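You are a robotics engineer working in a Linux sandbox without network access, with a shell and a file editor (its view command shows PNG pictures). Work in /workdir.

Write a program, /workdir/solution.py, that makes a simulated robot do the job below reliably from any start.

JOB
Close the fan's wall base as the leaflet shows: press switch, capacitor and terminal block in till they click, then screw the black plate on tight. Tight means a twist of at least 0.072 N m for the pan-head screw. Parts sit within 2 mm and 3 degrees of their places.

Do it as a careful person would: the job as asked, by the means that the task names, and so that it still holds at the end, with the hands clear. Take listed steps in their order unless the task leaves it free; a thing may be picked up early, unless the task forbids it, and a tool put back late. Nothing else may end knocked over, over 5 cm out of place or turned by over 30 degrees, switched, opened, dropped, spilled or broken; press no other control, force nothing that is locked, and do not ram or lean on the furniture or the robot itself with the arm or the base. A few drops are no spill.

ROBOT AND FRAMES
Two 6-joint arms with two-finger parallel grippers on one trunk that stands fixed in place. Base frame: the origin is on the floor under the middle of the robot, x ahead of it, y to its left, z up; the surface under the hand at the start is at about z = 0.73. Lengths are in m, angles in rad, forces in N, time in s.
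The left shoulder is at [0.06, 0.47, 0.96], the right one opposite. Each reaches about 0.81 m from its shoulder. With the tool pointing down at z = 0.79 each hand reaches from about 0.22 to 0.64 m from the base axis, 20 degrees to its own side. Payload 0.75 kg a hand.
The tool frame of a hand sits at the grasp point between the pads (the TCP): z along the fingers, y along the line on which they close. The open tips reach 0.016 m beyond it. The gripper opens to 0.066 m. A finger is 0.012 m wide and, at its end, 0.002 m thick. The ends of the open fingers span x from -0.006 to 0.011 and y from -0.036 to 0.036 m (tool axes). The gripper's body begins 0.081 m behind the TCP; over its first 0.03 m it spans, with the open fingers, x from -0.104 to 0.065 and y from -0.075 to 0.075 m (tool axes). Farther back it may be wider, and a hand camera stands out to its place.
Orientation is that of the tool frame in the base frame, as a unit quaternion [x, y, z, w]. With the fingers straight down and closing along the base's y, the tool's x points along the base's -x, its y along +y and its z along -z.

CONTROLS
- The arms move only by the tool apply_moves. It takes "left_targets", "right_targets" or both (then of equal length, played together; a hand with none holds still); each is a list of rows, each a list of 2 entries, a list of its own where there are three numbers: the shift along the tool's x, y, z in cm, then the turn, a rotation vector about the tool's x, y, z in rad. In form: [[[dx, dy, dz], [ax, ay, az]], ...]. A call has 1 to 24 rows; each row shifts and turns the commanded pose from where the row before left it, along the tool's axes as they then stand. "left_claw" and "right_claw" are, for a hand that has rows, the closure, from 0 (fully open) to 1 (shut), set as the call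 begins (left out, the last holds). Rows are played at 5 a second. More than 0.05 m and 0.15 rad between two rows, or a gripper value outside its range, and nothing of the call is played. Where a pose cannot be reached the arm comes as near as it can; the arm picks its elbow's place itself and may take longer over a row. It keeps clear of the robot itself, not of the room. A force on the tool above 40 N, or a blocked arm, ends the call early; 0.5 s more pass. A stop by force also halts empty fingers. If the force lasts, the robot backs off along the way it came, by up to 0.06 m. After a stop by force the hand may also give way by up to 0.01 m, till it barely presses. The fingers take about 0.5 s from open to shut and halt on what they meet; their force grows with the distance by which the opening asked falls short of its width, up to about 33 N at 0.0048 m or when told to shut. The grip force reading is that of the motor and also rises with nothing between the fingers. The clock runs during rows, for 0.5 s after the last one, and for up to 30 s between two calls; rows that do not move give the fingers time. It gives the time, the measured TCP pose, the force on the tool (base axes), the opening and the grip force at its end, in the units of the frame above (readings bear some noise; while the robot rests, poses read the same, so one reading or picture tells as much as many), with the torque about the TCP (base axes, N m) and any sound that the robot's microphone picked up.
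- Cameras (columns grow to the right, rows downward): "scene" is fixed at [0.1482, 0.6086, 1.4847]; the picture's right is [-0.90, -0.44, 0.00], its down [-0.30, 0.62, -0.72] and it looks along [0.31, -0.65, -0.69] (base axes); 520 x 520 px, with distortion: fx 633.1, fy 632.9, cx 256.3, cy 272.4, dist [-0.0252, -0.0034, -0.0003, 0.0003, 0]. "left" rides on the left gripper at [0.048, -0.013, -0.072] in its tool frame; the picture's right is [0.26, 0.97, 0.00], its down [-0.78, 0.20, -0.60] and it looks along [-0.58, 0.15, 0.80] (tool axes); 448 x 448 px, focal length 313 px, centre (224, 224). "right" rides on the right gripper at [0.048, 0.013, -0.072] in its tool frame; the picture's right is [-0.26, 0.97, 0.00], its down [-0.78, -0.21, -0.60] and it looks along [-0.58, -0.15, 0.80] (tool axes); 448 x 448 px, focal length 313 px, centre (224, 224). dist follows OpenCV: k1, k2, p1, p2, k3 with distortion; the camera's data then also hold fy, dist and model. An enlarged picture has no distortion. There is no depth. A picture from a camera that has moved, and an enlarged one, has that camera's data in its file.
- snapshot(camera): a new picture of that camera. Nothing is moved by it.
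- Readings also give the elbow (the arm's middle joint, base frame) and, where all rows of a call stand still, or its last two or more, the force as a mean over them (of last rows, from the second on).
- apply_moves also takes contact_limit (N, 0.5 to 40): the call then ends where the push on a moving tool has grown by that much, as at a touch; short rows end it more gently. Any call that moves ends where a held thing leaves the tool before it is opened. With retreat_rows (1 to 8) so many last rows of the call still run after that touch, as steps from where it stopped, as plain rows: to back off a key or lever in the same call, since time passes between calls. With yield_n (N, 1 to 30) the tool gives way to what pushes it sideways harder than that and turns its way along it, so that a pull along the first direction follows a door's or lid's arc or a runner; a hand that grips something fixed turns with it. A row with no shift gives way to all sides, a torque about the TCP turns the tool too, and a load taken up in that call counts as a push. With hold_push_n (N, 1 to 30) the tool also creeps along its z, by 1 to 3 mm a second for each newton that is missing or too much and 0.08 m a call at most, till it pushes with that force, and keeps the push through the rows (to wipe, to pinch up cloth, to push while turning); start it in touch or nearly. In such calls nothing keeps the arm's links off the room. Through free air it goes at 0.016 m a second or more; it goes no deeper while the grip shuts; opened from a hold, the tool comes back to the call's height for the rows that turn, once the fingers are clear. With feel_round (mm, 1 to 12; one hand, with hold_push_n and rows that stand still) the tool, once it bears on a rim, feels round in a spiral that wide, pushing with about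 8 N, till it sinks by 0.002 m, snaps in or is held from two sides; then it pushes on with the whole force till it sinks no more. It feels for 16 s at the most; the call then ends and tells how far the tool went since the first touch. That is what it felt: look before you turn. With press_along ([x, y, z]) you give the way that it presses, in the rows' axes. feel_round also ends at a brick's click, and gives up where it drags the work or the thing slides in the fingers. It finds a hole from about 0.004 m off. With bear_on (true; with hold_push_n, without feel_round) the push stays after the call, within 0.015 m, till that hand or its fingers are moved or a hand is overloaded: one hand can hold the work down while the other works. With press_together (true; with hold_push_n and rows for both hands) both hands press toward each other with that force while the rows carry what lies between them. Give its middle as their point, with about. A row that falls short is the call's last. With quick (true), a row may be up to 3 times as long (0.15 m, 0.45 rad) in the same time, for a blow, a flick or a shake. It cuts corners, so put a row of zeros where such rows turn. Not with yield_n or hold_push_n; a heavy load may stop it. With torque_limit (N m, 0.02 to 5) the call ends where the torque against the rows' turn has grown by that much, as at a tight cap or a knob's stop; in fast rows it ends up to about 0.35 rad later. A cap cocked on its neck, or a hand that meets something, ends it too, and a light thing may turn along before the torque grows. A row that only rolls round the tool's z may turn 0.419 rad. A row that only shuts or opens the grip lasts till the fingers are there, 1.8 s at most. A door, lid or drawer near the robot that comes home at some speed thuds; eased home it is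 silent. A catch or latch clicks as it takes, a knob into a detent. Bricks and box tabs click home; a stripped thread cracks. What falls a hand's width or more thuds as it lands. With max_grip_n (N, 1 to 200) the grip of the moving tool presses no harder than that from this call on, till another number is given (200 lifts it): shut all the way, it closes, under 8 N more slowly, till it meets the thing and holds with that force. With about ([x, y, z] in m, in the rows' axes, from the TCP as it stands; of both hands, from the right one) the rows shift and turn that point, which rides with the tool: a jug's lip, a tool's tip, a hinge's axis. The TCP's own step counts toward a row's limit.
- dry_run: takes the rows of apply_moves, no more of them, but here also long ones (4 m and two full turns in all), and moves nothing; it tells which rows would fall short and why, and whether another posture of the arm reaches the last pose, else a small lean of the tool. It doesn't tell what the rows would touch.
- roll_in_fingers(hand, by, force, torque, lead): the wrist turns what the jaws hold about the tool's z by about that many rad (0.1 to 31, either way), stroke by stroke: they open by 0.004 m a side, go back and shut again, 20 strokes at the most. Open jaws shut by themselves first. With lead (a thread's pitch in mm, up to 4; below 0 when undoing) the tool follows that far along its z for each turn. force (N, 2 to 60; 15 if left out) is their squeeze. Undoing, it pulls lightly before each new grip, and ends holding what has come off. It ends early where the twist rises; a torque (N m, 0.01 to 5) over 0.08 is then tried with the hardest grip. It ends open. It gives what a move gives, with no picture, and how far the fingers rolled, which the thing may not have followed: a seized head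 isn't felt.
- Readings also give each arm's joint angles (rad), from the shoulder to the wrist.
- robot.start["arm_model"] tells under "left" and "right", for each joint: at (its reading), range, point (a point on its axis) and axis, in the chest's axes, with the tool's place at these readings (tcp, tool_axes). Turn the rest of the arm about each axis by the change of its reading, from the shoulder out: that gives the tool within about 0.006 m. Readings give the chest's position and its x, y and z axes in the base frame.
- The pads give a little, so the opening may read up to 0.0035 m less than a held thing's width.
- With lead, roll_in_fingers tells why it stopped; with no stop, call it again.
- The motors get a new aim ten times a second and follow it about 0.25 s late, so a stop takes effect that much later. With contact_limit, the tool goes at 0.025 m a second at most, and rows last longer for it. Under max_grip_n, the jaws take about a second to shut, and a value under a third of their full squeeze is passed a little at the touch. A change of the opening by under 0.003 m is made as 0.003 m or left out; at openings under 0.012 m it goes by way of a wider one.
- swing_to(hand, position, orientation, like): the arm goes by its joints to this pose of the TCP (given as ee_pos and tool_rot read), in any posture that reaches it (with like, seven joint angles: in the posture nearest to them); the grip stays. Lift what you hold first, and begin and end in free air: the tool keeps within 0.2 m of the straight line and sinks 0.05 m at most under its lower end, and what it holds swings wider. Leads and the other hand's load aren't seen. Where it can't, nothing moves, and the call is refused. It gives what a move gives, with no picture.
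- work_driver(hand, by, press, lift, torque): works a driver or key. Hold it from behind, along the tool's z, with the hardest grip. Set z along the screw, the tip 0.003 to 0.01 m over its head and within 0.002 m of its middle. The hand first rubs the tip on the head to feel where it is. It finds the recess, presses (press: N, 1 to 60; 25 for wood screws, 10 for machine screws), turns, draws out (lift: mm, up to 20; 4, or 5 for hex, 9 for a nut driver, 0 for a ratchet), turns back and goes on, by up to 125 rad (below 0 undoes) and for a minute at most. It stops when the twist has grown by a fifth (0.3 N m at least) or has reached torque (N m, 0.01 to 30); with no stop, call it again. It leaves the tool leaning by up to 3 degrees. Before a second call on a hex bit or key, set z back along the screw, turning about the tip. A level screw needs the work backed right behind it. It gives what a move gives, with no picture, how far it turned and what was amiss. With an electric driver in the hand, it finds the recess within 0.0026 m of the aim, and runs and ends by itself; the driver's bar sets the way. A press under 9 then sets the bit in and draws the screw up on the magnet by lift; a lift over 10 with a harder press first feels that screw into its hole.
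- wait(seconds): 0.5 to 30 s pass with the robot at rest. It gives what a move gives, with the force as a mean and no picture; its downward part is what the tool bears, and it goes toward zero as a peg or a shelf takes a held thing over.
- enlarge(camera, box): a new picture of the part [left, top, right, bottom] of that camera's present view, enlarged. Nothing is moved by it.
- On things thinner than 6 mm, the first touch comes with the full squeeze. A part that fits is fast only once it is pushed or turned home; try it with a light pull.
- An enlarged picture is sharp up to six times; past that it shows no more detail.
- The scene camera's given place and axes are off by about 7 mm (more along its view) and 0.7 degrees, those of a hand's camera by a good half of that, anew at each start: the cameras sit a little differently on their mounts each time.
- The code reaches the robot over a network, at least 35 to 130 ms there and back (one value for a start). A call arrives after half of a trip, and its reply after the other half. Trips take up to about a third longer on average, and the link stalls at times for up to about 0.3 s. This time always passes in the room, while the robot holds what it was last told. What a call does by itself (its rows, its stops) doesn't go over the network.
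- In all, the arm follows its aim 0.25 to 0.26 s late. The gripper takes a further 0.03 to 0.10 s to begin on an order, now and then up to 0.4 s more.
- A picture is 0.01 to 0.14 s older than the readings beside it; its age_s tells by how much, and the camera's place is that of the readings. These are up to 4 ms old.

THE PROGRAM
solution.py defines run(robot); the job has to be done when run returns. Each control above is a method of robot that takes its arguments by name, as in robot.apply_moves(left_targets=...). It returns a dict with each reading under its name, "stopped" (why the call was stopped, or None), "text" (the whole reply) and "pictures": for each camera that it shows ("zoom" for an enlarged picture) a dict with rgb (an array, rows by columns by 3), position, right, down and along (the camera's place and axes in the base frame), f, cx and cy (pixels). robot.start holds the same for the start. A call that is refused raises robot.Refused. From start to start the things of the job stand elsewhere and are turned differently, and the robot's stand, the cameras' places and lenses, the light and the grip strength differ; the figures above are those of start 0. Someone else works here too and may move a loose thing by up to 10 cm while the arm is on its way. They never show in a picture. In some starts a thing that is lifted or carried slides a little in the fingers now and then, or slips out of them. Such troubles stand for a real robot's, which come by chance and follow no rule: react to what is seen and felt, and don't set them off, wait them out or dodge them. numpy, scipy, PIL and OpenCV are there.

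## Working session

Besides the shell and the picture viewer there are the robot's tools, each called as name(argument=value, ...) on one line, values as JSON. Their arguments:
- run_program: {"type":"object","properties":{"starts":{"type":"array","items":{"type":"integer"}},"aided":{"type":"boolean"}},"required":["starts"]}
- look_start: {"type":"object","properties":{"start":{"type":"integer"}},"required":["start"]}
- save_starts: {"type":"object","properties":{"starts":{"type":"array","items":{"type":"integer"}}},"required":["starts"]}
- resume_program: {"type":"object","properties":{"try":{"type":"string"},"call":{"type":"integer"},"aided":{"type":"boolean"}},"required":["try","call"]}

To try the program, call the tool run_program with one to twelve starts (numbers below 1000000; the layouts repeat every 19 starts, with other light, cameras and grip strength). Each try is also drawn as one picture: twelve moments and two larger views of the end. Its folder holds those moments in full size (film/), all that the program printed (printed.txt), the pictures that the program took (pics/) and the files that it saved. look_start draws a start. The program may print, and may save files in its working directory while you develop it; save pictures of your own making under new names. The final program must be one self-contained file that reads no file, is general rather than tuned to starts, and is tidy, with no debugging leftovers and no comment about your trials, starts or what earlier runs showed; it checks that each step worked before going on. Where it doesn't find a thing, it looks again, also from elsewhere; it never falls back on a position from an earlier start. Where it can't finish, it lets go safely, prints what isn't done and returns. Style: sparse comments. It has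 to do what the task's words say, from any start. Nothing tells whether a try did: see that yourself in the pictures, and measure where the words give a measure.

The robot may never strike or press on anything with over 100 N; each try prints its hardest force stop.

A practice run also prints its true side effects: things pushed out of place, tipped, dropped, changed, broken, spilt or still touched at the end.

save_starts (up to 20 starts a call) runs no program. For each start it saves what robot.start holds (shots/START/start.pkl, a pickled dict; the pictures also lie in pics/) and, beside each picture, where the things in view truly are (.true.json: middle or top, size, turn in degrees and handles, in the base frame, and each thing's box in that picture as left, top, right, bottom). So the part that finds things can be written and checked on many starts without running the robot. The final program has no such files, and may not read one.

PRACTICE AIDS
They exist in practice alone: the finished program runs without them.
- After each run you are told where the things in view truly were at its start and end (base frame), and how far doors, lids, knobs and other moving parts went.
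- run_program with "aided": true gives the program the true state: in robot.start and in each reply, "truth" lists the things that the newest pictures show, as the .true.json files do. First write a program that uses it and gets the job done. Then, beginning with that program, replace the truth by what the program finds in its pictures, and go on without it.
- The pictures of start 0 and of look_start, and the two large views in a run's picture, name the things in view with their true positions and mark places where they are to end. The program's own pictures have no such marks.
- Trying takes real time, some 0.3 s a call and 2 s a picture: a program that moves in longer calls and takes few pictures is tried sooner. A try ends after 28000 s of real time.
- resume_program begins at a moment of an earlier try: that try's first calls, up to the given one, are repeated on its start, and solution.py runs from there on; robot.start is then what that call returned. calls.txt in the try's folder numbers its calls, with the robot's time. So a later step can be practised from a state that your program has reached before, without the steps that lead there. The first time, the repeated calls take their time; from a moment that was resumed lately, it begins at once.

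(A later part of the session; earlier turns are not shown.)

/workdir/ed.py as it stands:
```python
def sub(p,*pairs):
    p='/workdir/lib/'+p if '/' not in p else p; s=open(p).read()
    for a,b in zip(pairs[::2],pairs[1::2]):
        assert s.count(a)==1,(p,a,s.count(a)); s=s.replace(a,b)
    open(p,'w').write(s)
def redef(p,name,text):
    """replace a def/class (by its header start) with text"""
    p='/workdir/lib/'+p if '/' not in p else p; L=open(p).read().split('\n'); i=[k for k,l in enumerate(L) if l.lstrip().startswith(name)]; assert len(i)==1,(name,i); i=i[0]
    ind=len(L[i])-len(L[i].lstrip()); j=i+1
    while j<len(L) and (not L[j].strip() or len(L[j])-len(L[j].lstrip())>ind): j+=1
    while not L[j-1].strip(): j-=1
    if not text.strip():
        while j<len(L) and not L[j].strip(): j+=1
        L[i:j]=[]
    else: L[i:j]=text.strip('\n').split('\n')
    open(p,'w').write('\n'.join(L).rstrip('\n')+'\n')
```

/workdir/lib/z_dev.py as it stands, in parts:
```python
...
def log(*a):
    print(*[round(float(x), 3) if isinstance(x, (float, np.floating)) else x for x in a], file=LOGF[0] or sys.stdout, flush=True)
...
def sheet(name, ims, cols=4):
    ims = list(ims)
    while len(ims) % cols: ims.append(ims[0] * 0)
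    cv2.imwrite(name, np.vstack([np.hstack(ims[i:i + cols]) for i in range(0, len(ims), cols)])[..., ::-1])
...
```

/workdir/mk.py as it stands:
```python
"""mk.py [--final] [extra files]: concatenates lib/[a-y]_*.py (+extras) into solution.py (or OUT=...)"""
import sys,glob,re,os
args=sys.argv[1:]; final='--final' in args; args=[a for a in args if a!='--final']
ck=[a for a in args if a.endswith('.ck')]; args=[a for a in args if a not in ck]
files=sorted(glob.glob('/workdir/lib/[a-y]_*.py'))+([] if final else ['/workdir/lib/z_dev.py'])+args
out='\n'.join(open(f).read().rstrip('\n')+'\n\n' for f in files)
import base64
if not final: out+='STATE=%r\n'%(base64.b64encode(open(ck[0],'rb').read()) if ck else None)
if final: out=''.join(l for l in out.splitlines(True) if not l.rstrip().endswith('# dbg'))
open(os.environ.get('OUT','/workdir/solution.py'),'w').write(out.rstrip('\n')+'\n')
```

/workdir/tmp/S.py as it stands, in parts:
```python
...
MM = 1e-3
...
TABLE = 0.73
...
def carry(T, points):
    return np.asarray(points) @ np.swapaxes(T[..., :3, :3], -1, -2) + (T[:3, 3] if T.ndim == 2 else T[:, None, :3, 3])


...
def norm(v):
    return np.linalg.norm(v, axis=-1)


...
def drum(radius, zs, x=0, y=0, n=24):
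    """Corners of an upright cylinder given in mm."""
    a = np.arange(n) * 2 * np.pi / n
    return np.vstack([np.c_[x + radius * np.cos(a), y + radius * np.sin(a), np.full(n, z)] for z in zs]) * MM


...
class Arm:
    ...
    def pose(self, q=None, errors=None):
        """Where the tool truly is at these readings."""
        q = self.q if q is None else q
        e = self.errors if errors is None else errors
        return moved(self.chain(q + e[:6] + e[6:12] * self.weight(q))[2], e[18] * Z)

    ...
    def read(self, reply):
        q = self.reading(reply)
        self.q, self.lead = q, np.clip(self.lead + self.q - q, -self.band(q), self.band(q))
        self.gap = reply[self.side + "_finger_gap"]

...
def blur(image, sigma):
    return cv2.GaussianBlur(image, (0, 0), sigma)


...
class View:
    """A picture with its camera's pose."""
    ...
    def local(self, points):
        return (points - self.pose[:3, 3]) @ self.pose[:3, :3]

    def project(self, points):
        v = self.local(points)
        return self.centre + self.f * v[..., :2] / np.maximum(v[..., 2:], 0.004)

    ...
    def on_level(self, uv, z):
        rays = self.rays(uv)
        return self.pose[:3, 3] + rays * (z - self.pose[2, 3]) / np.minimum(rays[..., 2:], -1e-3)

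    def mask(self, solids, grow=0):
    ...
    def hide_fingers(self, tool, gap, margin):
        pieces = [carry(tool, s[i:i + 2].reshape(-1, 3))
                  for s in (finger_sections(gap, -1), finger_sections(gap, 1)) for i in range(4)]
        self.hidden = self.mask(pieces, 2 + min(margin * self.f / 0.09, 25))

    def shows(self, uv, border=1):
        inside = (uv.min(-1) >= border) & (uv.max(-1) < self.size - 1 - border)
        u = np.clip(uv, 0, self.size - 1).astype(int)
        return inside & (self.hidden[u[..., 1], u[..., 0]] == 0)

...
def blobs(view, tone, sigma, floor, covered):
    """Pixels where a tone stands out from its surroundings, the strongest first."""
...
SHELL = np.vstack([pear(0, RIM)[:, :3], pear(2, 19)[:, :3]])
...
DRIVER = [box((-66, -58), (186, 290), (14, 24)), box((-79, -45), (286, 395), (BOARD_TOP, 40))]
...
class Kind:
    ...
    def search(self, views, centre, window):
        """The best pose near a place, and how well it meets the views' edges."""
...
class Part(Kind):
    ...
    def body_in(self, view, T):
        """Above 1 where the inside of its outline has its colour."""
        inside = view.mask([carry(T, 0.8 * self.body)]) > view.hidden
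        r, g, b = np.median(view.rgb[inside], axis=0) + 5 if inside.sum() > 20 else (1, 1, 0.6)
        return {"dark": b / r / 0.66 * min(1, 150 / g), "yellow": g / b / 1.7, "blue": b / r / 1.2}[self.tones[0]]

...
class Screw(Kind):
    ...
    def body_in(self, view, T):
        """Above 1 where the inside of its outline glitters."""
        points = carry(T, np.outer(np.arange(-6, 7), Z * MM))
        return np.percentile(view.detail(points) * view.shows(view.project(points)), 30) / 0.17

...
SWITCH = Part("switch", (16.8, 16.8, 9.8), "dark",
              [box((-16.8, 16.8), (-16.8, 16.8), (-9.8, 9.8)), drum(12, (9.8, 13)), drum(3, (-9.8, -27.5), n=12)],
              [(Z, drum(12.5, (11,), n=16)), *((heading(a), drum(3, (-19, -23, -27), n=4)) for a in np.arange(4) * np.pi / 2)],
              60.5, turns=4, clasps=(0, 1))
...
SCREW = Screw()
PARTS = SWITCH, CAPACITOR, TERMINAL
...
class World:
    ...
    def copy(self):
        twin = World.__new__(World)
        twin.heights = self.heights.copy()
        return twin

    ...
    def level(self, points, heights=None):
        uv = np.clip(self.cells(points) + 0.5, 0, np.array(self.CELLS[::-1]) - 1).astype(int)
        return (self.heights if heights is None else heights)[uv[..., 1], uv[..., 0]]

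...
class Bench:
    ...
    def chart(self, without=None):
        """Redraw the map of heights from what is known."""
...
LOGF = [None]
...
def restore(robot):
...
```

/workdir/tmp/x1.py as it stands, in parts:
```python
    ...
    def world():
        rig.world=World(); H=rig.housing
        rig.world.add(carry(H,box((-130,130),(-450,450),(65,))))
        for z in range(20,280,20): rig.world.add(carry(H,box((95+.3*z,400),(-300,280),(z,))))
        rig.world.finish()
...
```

```bash
cd /workdir && OUT=tmp/S.py python mk.py && cat > tmp/sv.py <<'E'
"""offline survey dataset"""
from S import *
import S, base64, glob
def folder(s): return '/workdir/runs/%s_start%d/'%('052' if s<10 else '053',s)
class FakeShot:
    def __init__(self,d,arm):
        self.d,self.arm,self.tool,self.gap,self.q=d,arm,d['tool'],d['gap'],d['q']
        p=d['views'][0]; self.white=d['white']; v=View(p,p['pose'],self.white); v.hide_fingers(self.tool,self.gap,.7*MM); self.views=[v]; self.big=None
    def zoom(self,point,radius):
        w=self.views[0]
        if self.big is None:
            big=(cv2.imdecode(self.d['mosaic'],1)[...,::-1].astype(np.float32)/255)**2.2; ref=(self.d['views'][0]['rgb'].astype(np.float32)/255)**2.2
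            for i in range(4):
                for j in range(4):
                    t=big[j*448:j*448+448,i*448:i*448+448]; r=ref[j*112:j*112+112,i*112:i*112+112]; ts=cv2.resize(t,(112,112),interpolation=cv2.INTER_AREA)
                    ok=(ts.max(2)<.8)&(r.max(2)<.8)&(r.mean(2)>.003)
                    if ok.sum()>50: t*=r[ok].sum()/ts[ok].sum()
            self.big=big
        v=w.local(point); f=w.f/max(v[2],.02); half=int(np.clip(radius*f,38,224))
        left,top=(int(c) for c in np.clip(224+f*v[:2]-half,0,448-2*half))
        c=cv2.resize(self.big[top*4:top*4+8*half,left*4:left*4+8*half],(448,448),interpolation=cv2.INTER_CUBIC).clip(0,None)
        c=255*c**(1/2.2); c=np.clip(c*np.clip(80/c.mean(),.6,1.8),0,255); k=224/half
        view=View(dict(rgb=c,f=w.f*k,cx=(w.centre[0]+.5-left)*k,cy=(w.centre[1]+.5-top)*k),w.pose,self.white); view.hide_fingers(self.tool,self.gap,.7*MM); return view
KINDS={k.name:k for k in (*PARTS,SCREW)}
def load(s):
    S.STATE=base64.b64encode(open(folder(s)+'s02.ck','rb').read()); job=restore(None)
    L=pickle.load(open(folder(s)+'log.pkl','rb'))
    things={}
    for d in L:
        if d['tag']=='close':
            p=d['views'][0]; v=View(p,p['pose'],d['white']); v.hide_fingers(d['tool'],d['gap'],.7*MM)
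            things.setdefault(tuple(d['place']),dict(kind=KINDS[d['kind']],place=d['place'],t=d['thing'],views=[]))['views'].append(v)
    return job,[d for d in L if d['tag']=='survey'],list(things.values())
def crop(v,c,r,n=200,pts=(),gamma=.7,text=''):
    u=v.project(c); k=n/(v.scale(c)*2*r); M=np.array([[k,0,n/2-k*u[0]],[0,k,n/2-k*u[1]]])
    im=cv2.warpAffine((255*(np.clip(v.rgb,0,255)/255)**gamma).astype(np.uint8),M,(n,n),flags=cv2.INTER_CUBIC)
    if len(pts):
        for a,b in v.project(pts)*k+M[:,2]:
            if 0<=a<n and 0<=b<n: cv2.circle(im,(int(a*8),int(b*8)),5,(255,0,0),-1,cv2.LINE_AA,3)
    for i,t in enumerate(text.split('\n')): cv2.putText(im,t,(2,12+13*i),0,.42,(255,255,0),1,cv2.LINE_AA)
    return im
E
cat > tmp/t51.py <<'E'
from sv import *
LOGF[0]=open('/dev/null','w')
res={}
for s in range(19):
    job,shots,things=load(s); rig,bench=job.rig,job.bench
    if s==0:
        m=cv2.imdecode(shots[0]['mosaic'],1); print([int(m[j*448:j*448+448,i*448:i*448+448].mean()) for i in range(4) for j in range(4)])
    for d in shots:
        sh=FakeShot(d,rig.left); view=sh.views[0]; rig.places=d['places']; bench.chart()
        scale=view.f/(view.pose[2,3]-TABLE)
        covered=view.mask([*(carry(rig.board,c) for c in DRIVER),carry(rig.housing,SHELL)],2*MM*scale)
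        for i,t in enumerate(things):
            uv=view.project(t['place'])
            ok=view.shows(view.project(t['place']+drum(t['kind'].reach/MM*.6,(0,),n=8)),4).all() and not covered[int(uv[1]),int(uv[0])]
            if not ok: continue
            k=t['kind']
            for tone,size in ([('light',2.2),('grey',2.2),('grey',3)] if k is SCREW else [(k.blob[0],7)]+[('dark',7)]*(k is SWITCH)):
                B=blobs(view,tone,size*MM*scale,.02,covered)
                dd=norm(B-uv)/view.scale(t['place']) if len(B) else np.array([1])
                hit=np.nonzero(dd<k.reach*.7)[0]
                res.setdefault((k.name,tone,size),[]).append((s,i,hit[0] if len(hit) else 99))
for k,v in res.items():
    v=np.array(v); best={}
    for s,i,r in v: best[s,i]=min(best.get((s,i),99),r)
    print(k,len(v),'rank pct',np.percentile(v[:,2],[50,75,90,95]),'missed',(v[:,2]==99).sum(),'things',len(best),'best ranks',sorted(best.values())[-8:])
E
cd tmp && time python t51.py
```

```text
[176, 69, 80, 81, 144, 122, 92, 86, 129, 133, 116, 100, 100, 91, 75, 78]
('switch', 'grey', 7) 49 rank pct [ 1.  3. 11. 99.] missed 4 things 19 best ranks [np.int64(1), np.int64(1), np.int64(1), np.int64(1), np.int64(1), np.int64(2), np.int64(2), np.int64(4)]
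('switch', 'dark', 7) 49 rank pct [ 4. 11. 99. 99.] missed 7 things 19 best ranks [np.int64(3), np.int64(3), np.int64(4), np.int64(5), np.int64(8), np.int64(19), np.int64(33), 99]
('capacitor', 'yellow', 7) 44 rank pct [0.   0.   2.   4.55] missed 1 things 19 best ranks [np.int64(0), np.int64(0), np.int64(0), np.int64(0), np.int64(0), np.int64(0), np.int64(0), np.int64(0)]
('terminal block', 'blue', 7) 45 rank pct [0.  0.  1.  4.8] missed 0 things 19 best ranks [np.int64(0), np.int64(0), np.int64(0), np.int64(0), np.int64(0), np.int64(0), np.int64(0), np.int64(1)]
('screw', 'light', 2.2) 207 rank pct [13. 99. 99. 99.] missed 54 things 76 best ranks [np.int64(24), np.int64(26), np.int64(38), 99, 99, 99, 99, 99]
('screw', 'grey', 2.2) 207 rank pct [ 3.   9.5 99.  99. ] missed 25 things 76 best ranks [np.int64(7), np.int64(9), np.int64(13), np.int64(18), np.int64(20), np.int64(24), 99, 99]
('screw', 'grey', 3) 207 rank pct [ 5.  13.5 99.  99. ] missed 32 things 76 best ranks [np.int64(12), np.int64(13), np.int64(14), np.int64(15), np.int64(17), 99, 99, 99]
real	0m15.732s
user	0m15.361s
sys	0m0.398s
```

```bash
cd /workdir/tmp && cat > t52.py <<'E'
from sv import *
LOGF[0]=open('/dev/null','w')
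ims=[]
for s in range(19):
    job,shots,things=load(s); rig,bench=job.rig,job.bench
    for d in shots:
        sh=FakeShot(d,rig.left); view=sh.views[0]
        for i,t in enumerate(things):
            if t['kind'] is SCREW and view.shows(view.project(t['place']+drum(5,(0,),n=8)),4).all(): ims.append(crop(view,t['place'],.022,88,gamma=.8,text='%d.%d'%(s,i)))
print(len(ims)); sheet('out.png',ims,20)
E
python t52.py
```

```text
208
```

View /workdir/tmp/out.png

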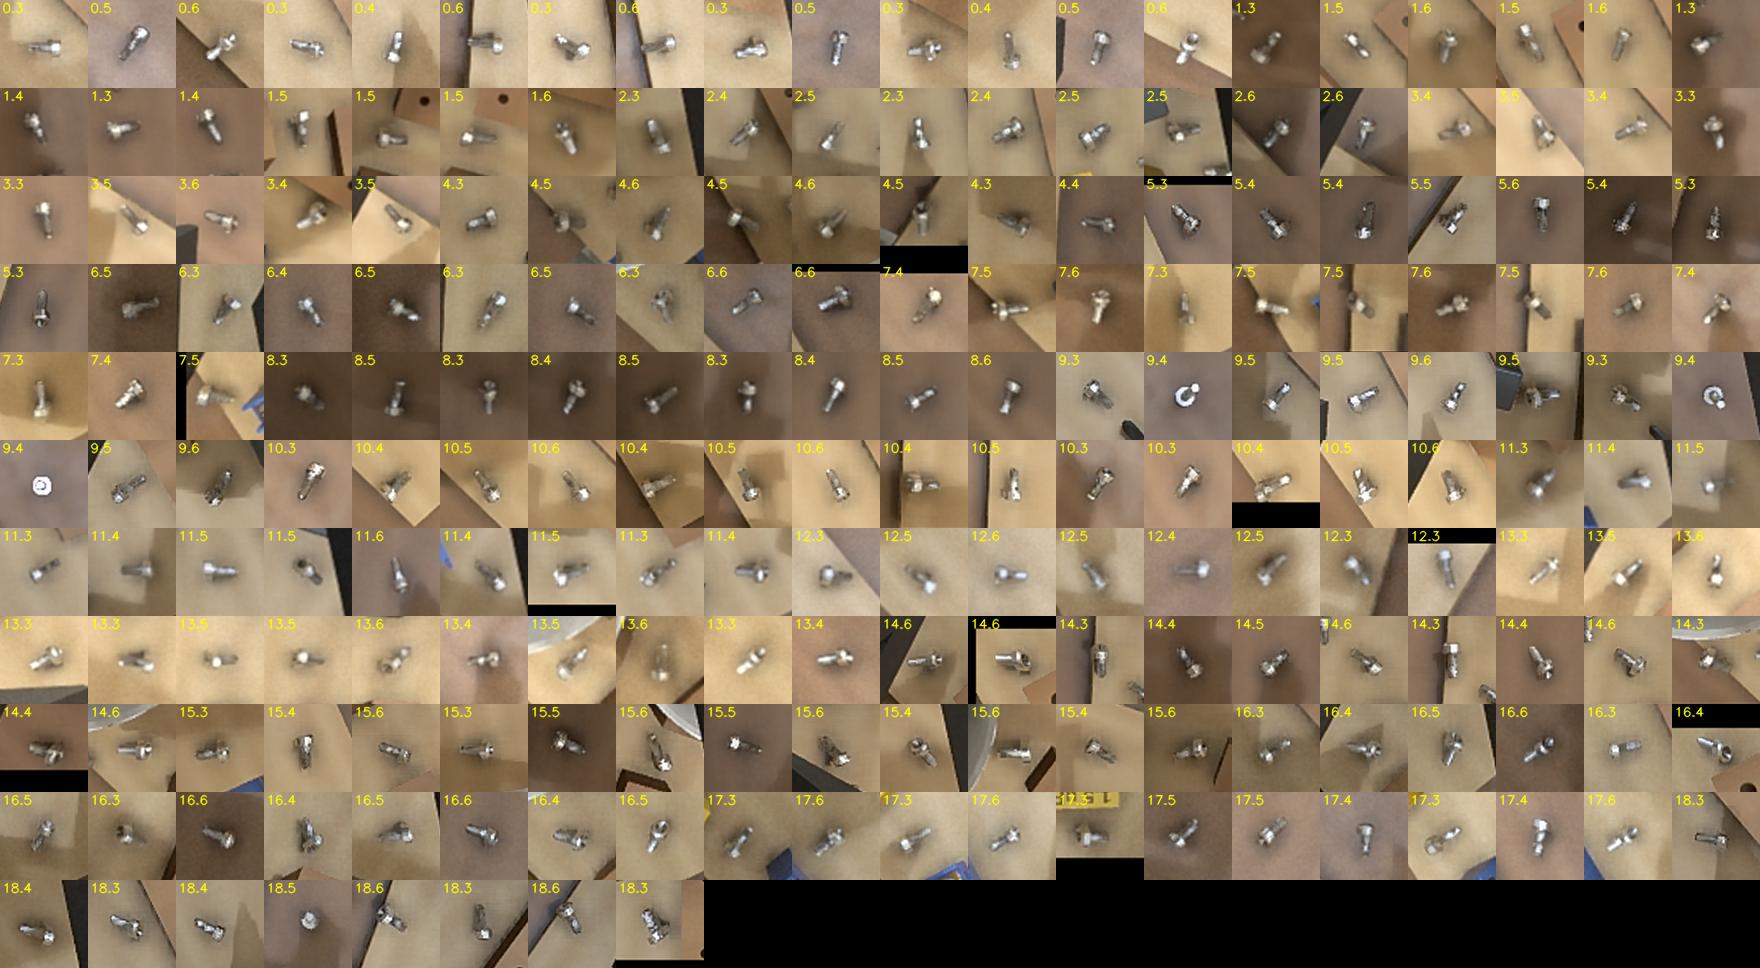

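```bash
cd /workdir/tmp && cat > t53.py <<'E'
from sv import *
LOGF[0]=open('/dev/null','w')
def specks(view,sigma,covered,mode):
    seen=cv2.erode(1-(view.hidden|covered),np.ones((5,5))).astype(np.float32)
    img=view.tone('any') if mode[0]=='any' else np.log(blur(view.rgb[...,2],.8)+15)[...,None]
    gy,gx=np.gradient(img,axis=(0,1)); size=np.sqrt((gx**2+gy**2).sum(2)); w=seen/(size+mode[1])**mode[2]
    a,b,c=(blur((u*v).sum(2)*w,sigma) for u,v in ((gx,gx),(gx,gy),(gy,gy)))
    r=(a+c)/2-np.sqrt(((a-c)/2)**2+b*b)
    r=r-mode[3]*blur(r,2.5*sigma)
    if mode[4]:
        g=view.tone('grey'); r=r*np.clip(.3+mode[4]*(blur(g,sigma*.7)-blur(g,3*sigma)),.05,1)
    v,u=np.nonzero((r>0)&(r==cv2.dilate(r,np.ones((int(4*sigma)|1,)*2))))
    o=np.argsort(-r[v,u]); return np.c_[u,v][o],r[v,u][o]
res={}; 
for s in range(19):
    job,shots,things=load(s); rig,bench=job.rig,job.bench
    for d in shots:
        sh=FakeShot(d,rig.left); view=sh.views[0]; rig.places=d['places']; bench.chart()
        scale=view.f/(view.pose[2,3]-TABLE)
        holes=[drum(3,(19,),-5,195+40*i) for i in range(4)]+[drum(4,(29,),55,190)]
        known=[*(carry(rig.board,c) for c in DRIVER+holes),carry(rig.housing,SHELL)]+[t['place']+drum(t['kind'].reach/MM*.9,(-8,8)) for t in things if t['kind'] is not SCREW]
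        covered=view.mask(known,2*MM*scale)
        P=view.on_level(np.dstack(np.meshgrid(range(448),range(448))),TABLE)
        covered|=((P[...,0]<.2)|(P[...,1]>bench.home[1,3]+.57)|(P[...,0]>bench.home[0,3]+.2)).astype(np.uint8)
        for mode in [('any',.05,1,0,0),('any',.05,1,1,0),('any',.05,1,1,4),('any',.05,2,1,4),('b',.05,1,1,4),('any',.05,1,1.5,4),('any',.05,1,1,8)]:
          for size in (2.5,3.5):
            B,r=specks(view,size*MM*scale,covered,mode)
            if len(B)==0: continue
            true=np.array([view.project(t['place']) for t in things if t['kind'] is SCREW])
            false=norm(B[:,None]-true).min(1)>9*MM*scale
            for i,t in enumerate(things):
                if t['kind'] is not SCREW: continue
                uv=view.project(t['place'])
                if not (view.shows(view.project(t['place']+drum(5,(0,),n=8)),4).all() and not covered[int(uv[1]),int(uv[0])]): continue
                hit=np.nonzero(norm(B-uv)/view.scale(t['place'])<7*MM)[0]
                res.setdefault((mode,size),[]).append((s,i,false[:hit[0]].sum() if len(hit) else 99,r[hit[0]] if len(hit) else 0))
for k,v in res.items():
    v=np.array(v); best={}
    for s,i,r,_ in v: best[s,i]=min(best.get((s,i),99),r)
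    print(k,len(v),'rank pct',np.percentile(v[:,2],[50,75,90,95,98]),'missed',(v[:,2]==99).sum(),len(best),np.array(sorted(best.values())[-6:]),np.percentile(v[:,3],[1,10,50])*1000)
E
time python t53.py
```

```text
(('any', 0.05, 1, 0, 0), 2.5) 203 rank pct [ 0.  2. 99. 99. 99.] missed 23 74 [ 4.  4.  5. 99. 99. 99.] [ 0.    0.   45.55]
(('any', 0.05, 1, 0, 0), 3.5) 203 rank pct [ 0.  2. 99. 99. 99.] missed 36 74 [ 2.  3. 99. 99. 99. 99.] [ 0.    0.   34.69]
(('any', 0.05, 1, 1, 0), 2.5) 203 rank pct [ 1.  3. 99. 99. 99.] missed 22 74 [ 4.  5.  8. 16. 99. 99.] [ 0.    0.   31.49]
(('any', 0.05, 1, 1, 0), 3.5) 203 rank pct [ 1.  3. 99. 99. 99.] missed 38 74 [ 5. 99. 99. 99. 99. 99.] [ 0.    0.   25.35]
(('any', 0.05, 1, 1, 4), 2.5) 203 rank pct [ 0.   1.   5.8 99.  99. ] missed 17 74 [ 1.  2.  4.  9. 99. 99.] [ 0.    4.57 31.48]
(('any', 0.05, 1, 1, 4), 3.5) 203 rank pct [ 0.  1. 99. 99. 99.] missed 37 74 [ 1. 99. 99. 99. 99. 99.] [ 0.    0.   24.92]
(('any', 0.05, 2, 1, 4), 2.5) 203 rank pct [ 0.   1.   6.8 99.  99. ] missed 19 74 [ 2.  2.  3.  5.  6. 99.] [  0.    34.84 138.03]
(('any', 0.05, 2, 1, 4), 3.5) 203 rank pct [ 0.  2. 99. 99. 99.] missed 44 74 [ 2.  4. 99. 99. 99. 99.] [  0.    0.  115.8]
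(('b', 0.05, 1, 1, 4), 2.5) 203 rank pct [ 0.   1.   8.2 99.  99. ] missed 18 74 [ 1.  2. 16. 99. 99. 99.] [ 0.    5.59 41.59]
(('b', 0.05, 1, 1, 4), 3.5) 203 rank pct [ 0.  1. 99. 99. 99.] missed 34 74 [ 0.  1. 99. 99. 99. 99.] [ 0.   0.  32.2]
(('any', 0.05, 1, 1.5, 4), 2.5) 203 rank pct [ 0.   1.   5.8 99.  99. ] missed 16 74 [ 2.  5. 20. 99. 99. 99.] [ 0.    3.11 24.33]
(('any', 0.05, 1, 1.5, 4), 3.5) 203 rank pct [ 0.  1. 99. 99. 99.] missed 34 74 [ 1. 99. 99. 99. 99. 99.] [ 0.    0.   20.76]
(('any', 0.05, 1, 1, 8), 2.5) 203 rank pct [ 0.   1.   5.8 99.  99. ] missed 19 74 [ 2.  2.  3.  8. 99. 99.] [ 0.    4.33 31.48]
(('any', 0.05, 1, 1, 8), 3.5) 203 rank pct [ 0.  1. 99. 99. 99.] missed 38 74 [ 2. 99. 99. 99. 99. 99.] [ 0.    0.   25.35]
real	0m37.683s
user	0m37.583s
sys	0m0.200s
```

```bash
cd /workdir/tmp && sed -i 's/<7\*MM)\[0\]/<12*MM)[0]/; s/>9\*MM\*scale/>14*MM*scale/' t53.py && sed -i "s/for mode in .*/for mode in [('any',.05,1,0,0),('any',.05,1,0,4),('any',.05,1,1,4),('b',.05,1,0,4),('b',.05,1,0,0)]:/; s/for size in (2.5,3.5)/for size in (2,2.5,3.5)/" t53.py && time python t53.py
```

```text
(('any', 0.05, 1, 0, 0), 2) 203 rank pct [0.  1.  2.  2.9 3. ] missed 0 74 [1. 1. 2. 2. 2. 2.] [29.21 39.28 54.71]
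(('any', 0.05, 1, 0, 0), 2.5) 203 rank pct [0.  1.  2.  2.9 4. ] missed 0 74 [1. 1. 1. 2. 2. 3.] [24.48 33.92 48.16]
(('any', 0.05, 1, 0, 0), 3.5) 203 rank pct [0. 1. 2. 2. 3.] missed 0 74 [1. 2. 2. 2. 2. 2.] [19.92 25.74 37.29]
(('any', 0.05, 1, 0, 4), 2) 203 rank pct [0. 0. 0. 0. 1.] missed 0 74 [0. 0. 0. 0. 0. 1.] [29.17 39.16 54.7 ]
(('any', 0.05, 1, 0, 4), 2.5) 203 rank pct [0. 0. 0. 1. 1.] missed 0 74 [0. 0. 0. 0. 0. 1.] [24.47 33.8  47.85]
(('any', 0.05, 1, 0, 4), 3.5) 203 rank pct [0. 0. 0. 1. 1.] missed 0 74 [0. 0. 0. 0. 0. 2.] [19.3  25.69 37.25]
(('any', 0.05, 1, 1, 4), 2) 203 rank pct [0. 0. 0. 1. 1.] missed 0 74 [0. 0. 0. 0. 1. 1.] [18.6  26.44 37.23]
(('any', 0.05, 1, 1, 4), 2.5) 203 rank pct [0. 0. 0. 1. 1.] missed 0 74 [0. 0. 0. 0. 1. 1.] [15.96 23.51 33.97]
(('any', 0.05, 1, 1, 4), 3.5) 203 rank pct [0. 0. 0. 1. 1.] missed 0 74 [0. 0. 0. 0. 1. 2.] [14.03 18.72 27.28]
(('b', 0.05, 1, 0, 4), 2) 203 rank pct [0. 0. 0. 0. 1.] missed 0 74 [0. 0. 0. 0. 0. 1.] [36.52 49.41 71.15]
(('b', 0.05, 1, 0, 4), 2.5) 203 rank pct [0. 0. 0. 0. 1.] missed 0 74 [0. 0. 0. 0. 0. 1.] [32.59 43.07 62.41]
(('b', 0.05, 1, 0, 4), 3.5) 203 rank pct [0. 0. 0. 1. 1.] missed 0 74 [0. 0. 0. 0. 0. 1.] [25.44 32.49 47.37]
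(('b', 0.05, 1, 0, 0), 2) 203 rank pct [0.   1.   2.   3.   3.96] missed 0 74 [1. 1. 1. 1. 1. 2.] [36.52 49.51 71.43]
(('b', 0.05, 1, 0, 0), 2.5) 203 rank pct [0.   1.   2.   3.   3.96] missed 0 74 [1. 1. 1. 1. 2. 3.] [32.59 43.17 62.74]
(('b', 0.05, 1, 0, 0), 3.5) 203 rank pct [0. 1. 2. 3. 4.] missed 0 74 [1. 2. 2. 2. 2. 3.] [26.19 32.49 47.92]
real	0m34.751s
user	0m34.643s
sys	0m0.164s
```

```bash
cd /workdir && cat > tmp/e53.py <<'E'
from ed import *
redef('lib/c_vision.py','def blobs(','''def peaks(response, floor, apart):
    """Pixels where a response is at its highest, the strongest first."""
    v, u = np.nonzero((response > floor) & (response == cv2.dilate(response, np.ones((int(apart) | 1,) * 2))))
    return np.c_[u, v][np.argsort(-response[v, u])]


def blobs(view, tone, sigma, covered):
    """Pixels where a tone stands out from its surroundings."""
    image, seen = view.tone(tone), (1 - (view.hidden | covered)).astype(np.float32)
    near, far = (blur(image * seen, s) / (blur(seen, s) + 0.01) for s in (sigma, 2.5 * sigma))
    return peaks((near - far) * (blur(seen, sigma) > 0.6), 0.08, 3 * sigma)


def specks(view, sigma, covered):
    """Pixels where something small and grey glitters."""
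    down, right = np.gradient(view.tone("any"), axis=(0, 1))
    weight = cv2.erode(1 - (view.hidden | covered), np.ones((5, 5))) / (np.sqrt((down ** 2 + right ** 2).sum(2)) + 0.05)
    a, b, c = (blur((u * v).sum(2) * weight, sigma) for u, v in ((down, down), (down, right), (right, right)))
    grey = blur(view.tone("grey"), 0.7 * sigma) - blur(view.tone("grey"), 3 * sigma)
    return peaks(((a + c) / 2 - np.hypot((a - c) / 2, b)) * np.clip(0.3 + 4 * grey, 0.05, 1), 0.012, 5 * sigma)
''')
E
PYTHONPATH=. python tmp/e53.py && OUT=tmp/S.py python mk.py && cat > tmp/t54.py <<'E'
from sv import *
LOGF[0]=open('/dev/null','w'); cv2.setNumThreads(1)
out=[]
for s in range(int(sys.argv[1]),19,2):
    job,shots,things=load(s); rig,bench=job.rig,job.bench
    for si,d in enumerate(shots):
        sh=FakeShot(d,rig.left); view=sh.views[0]; rig.places=d['places']; bench.chart()
        scale=view.f/(view.pose[2,3]-TABLE)
        for kind in (*PARTS,SCREW):
            known=[*(carry(rig.board,c) for c in DRIVER),carry(rig.housing,SHELL)]
            if kind is SCREW: known+=[t['place']+drum(t['kind'].reach/MM*.9,(-8,8)) for t in things if t['kind'] is not SCREW]
            covered=view.mask(known,2*MM*scale)
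            P=view.on_level(np.dstack(np.meshgrid(range(448),range(448))),TABLE+.01)
            covered|=((P[...,0]<.2)|(P[...,1]>bench.home[1,3]+.58)|(P[...,0]>bench.home[0,3]+.25)).astype(np.uint8)
            B=specks(view,2.5*MM*scale,covered)[:7] if kind is SCREW else blobs(view,kind.blob[0],7*MM*scale,covered)[:5 if kind is SWITCH else 2]
            for rank,uv in enumerate(B):
                ray=np.vstack([view.on_level(uv,TABLE+z*MM+.5*kind.reach) for z in range(19,-1,-1)])
                place=ray[np.argmax(ray[:,2]-.5*kind.reach<rig.world.level(ray)+MM)]
                zoom=sh.zoom(place,1.8*kind.size); t0=time.time()
                w=.9*kind.reach if kind is SCREW else .6*kind.reach
                pose,share,score=kind.search([zoom],place,(w,w,0))
                dd=[norm(view.project(t['place'])-view.project(pose[:3,3]))/scale for t in things]; t=things[np.argmin(dd)]
                inside=zoom.mask([carry(pose,.8*kind.body)] if kind is not SCREW else [carry(pose,c) for c in kind.solids])>zoom.hidden
                ring=zoom.mask([carry(pose,c) for c in kind.solids],8*MM*zoom.scale(place))>(zoom.hidden|zoom.mask([carry(pose,c) for c in kind.solids],3*MM*zoom.scale(place)))
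                out.append(dict(s=s,si=si,kind=kind.name,rank=rank,place=place,pose=pose,share=share,score=score,body=kind.body_in(zoom,pose),dist=min(dd),near=t['kind'].name,i=int(np.argmin(dd)),ground=rig.world.level(place),
                    rgb=np.median(zoom.rgb[inside],axis=0) if inside.sum()>20 else np.zeros(3),ring=np.median(zoom.rgb[ring],axis=0) if ring.sum()>20 else np.zeros(3),seen=zoom.shows(zoom.project(carry(pose,kind.corners))).mean(),
                    im=crop(zoom,place,1.6*kind.size,120,carry(pose,kind.corners)[::1 if kind is not SCREW else 4]),dt=time.time()-t0))
    pickle.dump(out,open('cand%s.pkl'%sys.argv[1],'wb'))
E
cd tmp && (OMP_NUM_THREADS=1 python t54.py 0 & OMP_NUM_THREADS=1 python t54.py 1; wait); ls -la cand*
```

```text
-rw-r--r-- 1 agent agent 39291077 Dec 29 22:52 cand0.pkl
-rw-r--r-- 1 agent agent 35445161 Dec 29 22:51 cand1.pkl
```

```bash
cd /workdir/tmp && cat > t55.py <<'E'
from sv import *
C=pickle.load(open('cand0.pkl','rb'))+pickle.load(open('cand1.pkl','rb'))
for k in KINDS.values():
    c=[d for d in C if d['kind']==k.name]
    true=lambda d:d['near']==k.name and d['dist']<(.012 if k is SCREW else .018)
    T=[d for d in c if true(d)]; F=[d for d in c if not true(d)]
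    print(k.name,len(T),len(F),'dt %.2f'%np.mean([d['dt'] for d in c]))
    for f in ('share','score','body','seen'):
        print('  ',f,'true',np.percentile([d[f] for d in T],[0,5,25,50,100]),'false',np.percentile([d[f] for d in F],[50,75,95,100]))
    if k.name in sys.argv[1:]:
        q=lambda d:d['share']*d['score']
        show=sorted(T,key=q)[:32]+sorted(F,key=lambda d:-q(d))[:48]; ims=[]
        for d in show:
            im=d['im'].copy()
            for i,t in enumerate(['%d.%d %s'%(d['s'],d['si'],'T' if true(d) else 'F'),'%.2f %.2f %.1f'%(d['share'],d['score'],d['body'])]): cv2.putText(im,t,(2,12+100*i),0,.42,(0,255,0) if true(d) else (255,255,0),1,cv2.LINE_AA)
            ims.append(im)
        sheet('out.png',ims,16)
E
python t55.py switch
```

```text
switch 75 479 dt 0.42
   share true [0.49 0.54 0.71 0.78 1.  ] false [0.38 0.53 0.85 1.  ]
   score true [0.27 0.28 0.32 0.36 0.5 ] false [0.25 0.3  0.34 0.39]
   body true [0.84 0.93 1.13 1.3  1.87] false [1.48 2.42 3.3  5.5 ]
   seen true [0.03 0.27 0.68 0.99 1.  ] false [0.89 1.   1.   1.  ]
capacitor 60 155 dt 0.48
   share true [0.75 0.8  0.88 0.91 1.  ] false [0.44 0.55 0.82 1.  ]
   score true [0.34 0.38 0.47 0.55 0.66] false [0.31 0.33 0.36 0.39]
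   body true [1.4  1.49 1.84 2.27 7.54] false [0.79 0.86 0.98 1.03]
   seen true [0.25 0.25 0.59 1.   1.  ] false [1. 1. 1. 1.]
terminal block 67 156 dt 0.58
   share true [0.66 0.68 0.75 0.87 1.  ] false [0.54 0.67 0.89 1.  ]
   score true [0.33 0.37 0.48 0.53 0.62] false [0.36 0.4  0.45 0.49]
   body true [0.79 0.92 1.56 1.74 2.65] false [1.2  1.38 1.6  1.99]
   seen true [0.05 0.36 0.79 1.   1.  ] false [0.65 1.   1.   1.  ]
screw 262 456 dt 0.29
   share true [0.4  0.6  0.72 0.79 1.  ] false [0.43 0.49 0.67 1.  ]
   score true [0.27 0.31 0.36 0.39 0.64] false [0.29 0.33 0.44 0.52]
   body true [0.   1.29 1.65 1.87 2.48] false [0.25 0.47 1.01 2.  ]
   seen true [0.33 1.   1.   1.   1.  ] false [1. 1. 1. 1.]
```

View /workdir/tmp/out.png

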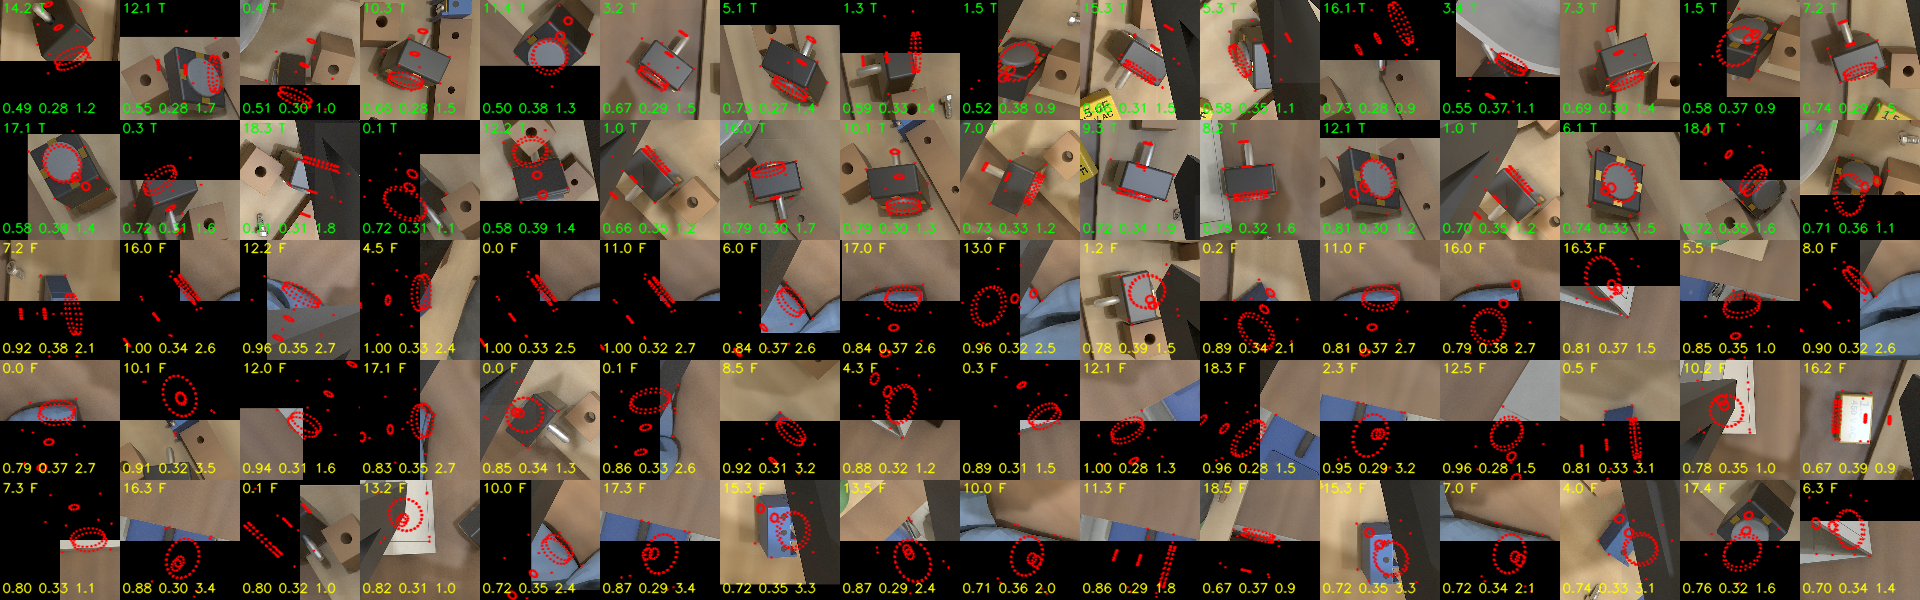

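```bash
cd /workdir/tmp && cat > t55.py <<'E'
from sv import *
C=pickle.load(open('cand0.pkl','rb'))+pickle.load(open('cand1.pkl','rb'))
ims=[]
for k in KINDS.values():
    c=[d for d in C if d['kind']==k.name and d['seen']>.8]
    for d in c: r,g,b=d['rgb']+5; d['br']=b/r; d['gb']=g/b; d['g']=g/(d['ring'][1]+5); d['rbr']=(d['ring'][2]+5)/(d['ring'][0]+5); d['rel']=d['br']/d['rbr']
    true=lambda d:d['near']==k.name and d['dist']<(.012 if k is SCREW else .022)
    T=[d for d in c if true(d)]; F=[d for d in c if not true(d) and d['share']>.5]
    print(k.name,len(T),len(F),'things',len({(d['s'],d['i']) for d in T}))
    for f in ('share','score','body','br','gb','g','rbr','rel'):
        print('  ',f,'true',np.percentile([d[f] for d in T],[0,5,25,50,95,100]),'false',np.percentile([d[f] for d in F],[0,25,50,75,95,100]))
    q=lambda d:d['share']*min(d['body'],1.2)
    show=sorted(T,key=q)[:8]+sorted(F,key=lambda d:-q(d))[:24]
    for d in show:
        im=d['im'].copy()
        for i,t in enumerate(['%d.%d %s %.2f'%(d['s'],d['si'],'T' if true(d) else 'F',d['br']),'%.2f %.2f %.1f'%(d['share'],d['score'],d['body'])]): cv2.putText(im,t,(2,12+100*i),0,.42,(0,255,0) if true(d) else (255,255,0),1,cv2.LINE_AA)
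        ims.append(im)
    while len(ims)%16: ims.append(ims[0]*0)
sheet('out.png',ims,16)
E
python t55.py
```

```text
switch 51 21 things 19
   share true [0.52 0.58 0.72 0.8  0.97 1.  ] false [0.51 0.52 0.54 0.59 0.67 0.68]
   score true [0.27 0.28 0.33 0.36 0.44 0.5 ] false [0.21 0.24 0.27 0.31 0.36 0.39]
   body true [0.93 1.04 1.17 1.35 1.67 1.87] false [0.89 1.03 2.46 3.17 3.56 3.77]
   br true [0.62 0.69 0.77 0.89 1.1  1.23] false [0.59 0.75 1.63 2.09 2.35 2.49]
   gb true [0.89 0.95 1.   1.09 1.38 1.44] false [0.58 0.65 0.78 1.18 1.37 1.41]
   g true [0.28 0.35 0.45 0.59 1.   1.45] false [0.68 0.87 0.89 1.03 2.55 3.02]
   rbr true [0.43 0.51 0.59 0.63 0.73 0.78] false [0.53 0.61 0.66 0.7  0.83 0.86]
   rel true [0.99 1.06 1.31 1.47 1.71 1.72] false [0.8  1.22 2.66 3.37 3.57 3.82]
capacitor 38 10 things 19
   share true [0.75 0.77 0.87 0.9  0.97 1.  ] false [0.51 0.64 0.69 0.74 0.79 0.82]
   score true [0.51 0.53 0.55 0.59 0.64 0.66] false [0.28 0.31 0.32 0.33 0.35 0.36]
   body true [1.46 1.67 1.85 2.1  5.61 7.54] false [0.73 0.76 0.85 0.9  0.97 0.97]
   br true [0.06 0.09 0.17 0.23 0.3  0.33] false [0.43 0.47 0.52 0.62 0.67 0.69]
   gb true [ 2.48  2.84  3.15  3.57  9.53 12.82] false [1.24 1.29 1.44 1.54 1.64 1.65]
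   g true [1.05 1.23 1.3  1.38 2.09 2.18] false [0.33 0.58 0.71 0.76 0.89 0.91]
   rbr true [0.47 0.48 0.53 0.59 0.68 0.79] false [0.58 0.62 0.68 0.76 0.8  0.81]
   rel true [0.12 0.14 0.3  0.38 0.51 0.57] false [0.55 0.72 0.81 0.83 0.99 1.12]
terminal block 49 24 things 19
   share true [0.66 0.68 0.75 0.87 0.97 0.98] false [0.51 0.54 0.59 0.61 0.69 0.95]
   score true [0.37 0.43 0.52 0.55 0.59 0.62] false [0.31 0.38 0.42 0.44 0.48 0.49]
   body true [0.79 0.89 1.61 1.72 2.35 2.65] false [0.64 0.86 1.31 1.36 1.5  1.57]
   br true [0.95 1.07 1.94 2.06 2.82 3.18] false [0.76 1.04 1.57 1.64 1.8  1.89]
   gb true [0.54 0.56 0.63 0.66 1.15 1.27] false [0.71 0.78 0.8  0.97 1.16 1.2 ]
   g true [0.42 0.53 0.67 0.85 1.25 1.36] false [0.33 0.76 1.24 1.44 1.66 2.19]
   rbr true [0.51 0.52 0.57 0.63 0.75 0.76] false [0.5  0.6  0.71 0.8  0.9  1.09]
   rel true [1.65 1.71 2.92 3.4  4.3  4.61] false [1.47 1.7  1.97 2.17 2.52 2.74]
screw 254 65 things 74
   share true [0.4  0.62 0.72 0.78 0.92 1.  ] false [0.51 0.52 0.56 0.61 0.73 0.74]
   score true [0.27 0.31 0.36 0.4  0.46 0.64] false [0.25 0.32 0.34 0.39 0.48 0.52]
   body true [0.69 1.32 1.66 1.87 2.32 2.48] false [0.07 0.3  0.5  0.97 1.23 2.  ]
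   br true [0.61 0.65 0.69 0.74 0.85 1.06] false [0.34 0.49 0.64 0.95 1.37 1.54]
   gb true [0.95 1.09 1.16 1.21 1.33 1.38] false [0.78 1.06 1.29 1.52 1.83 1.94]
   g true [0.6  0.74 0.79 0.85 1.42 3.23] false [0.22 0.42 0.48 0.93 2.01 2.24]
   rbr true [0.43 0.5  0.58 0.61 0.73 0.79] false [0.44 0.58 0.67 0.79 1.23 2.22]
   rel true [1.   1.04 1.12 1.16 1.45 1.6 ] false [0.45 0.71 0.93 1.36 1.57 2.29]
```

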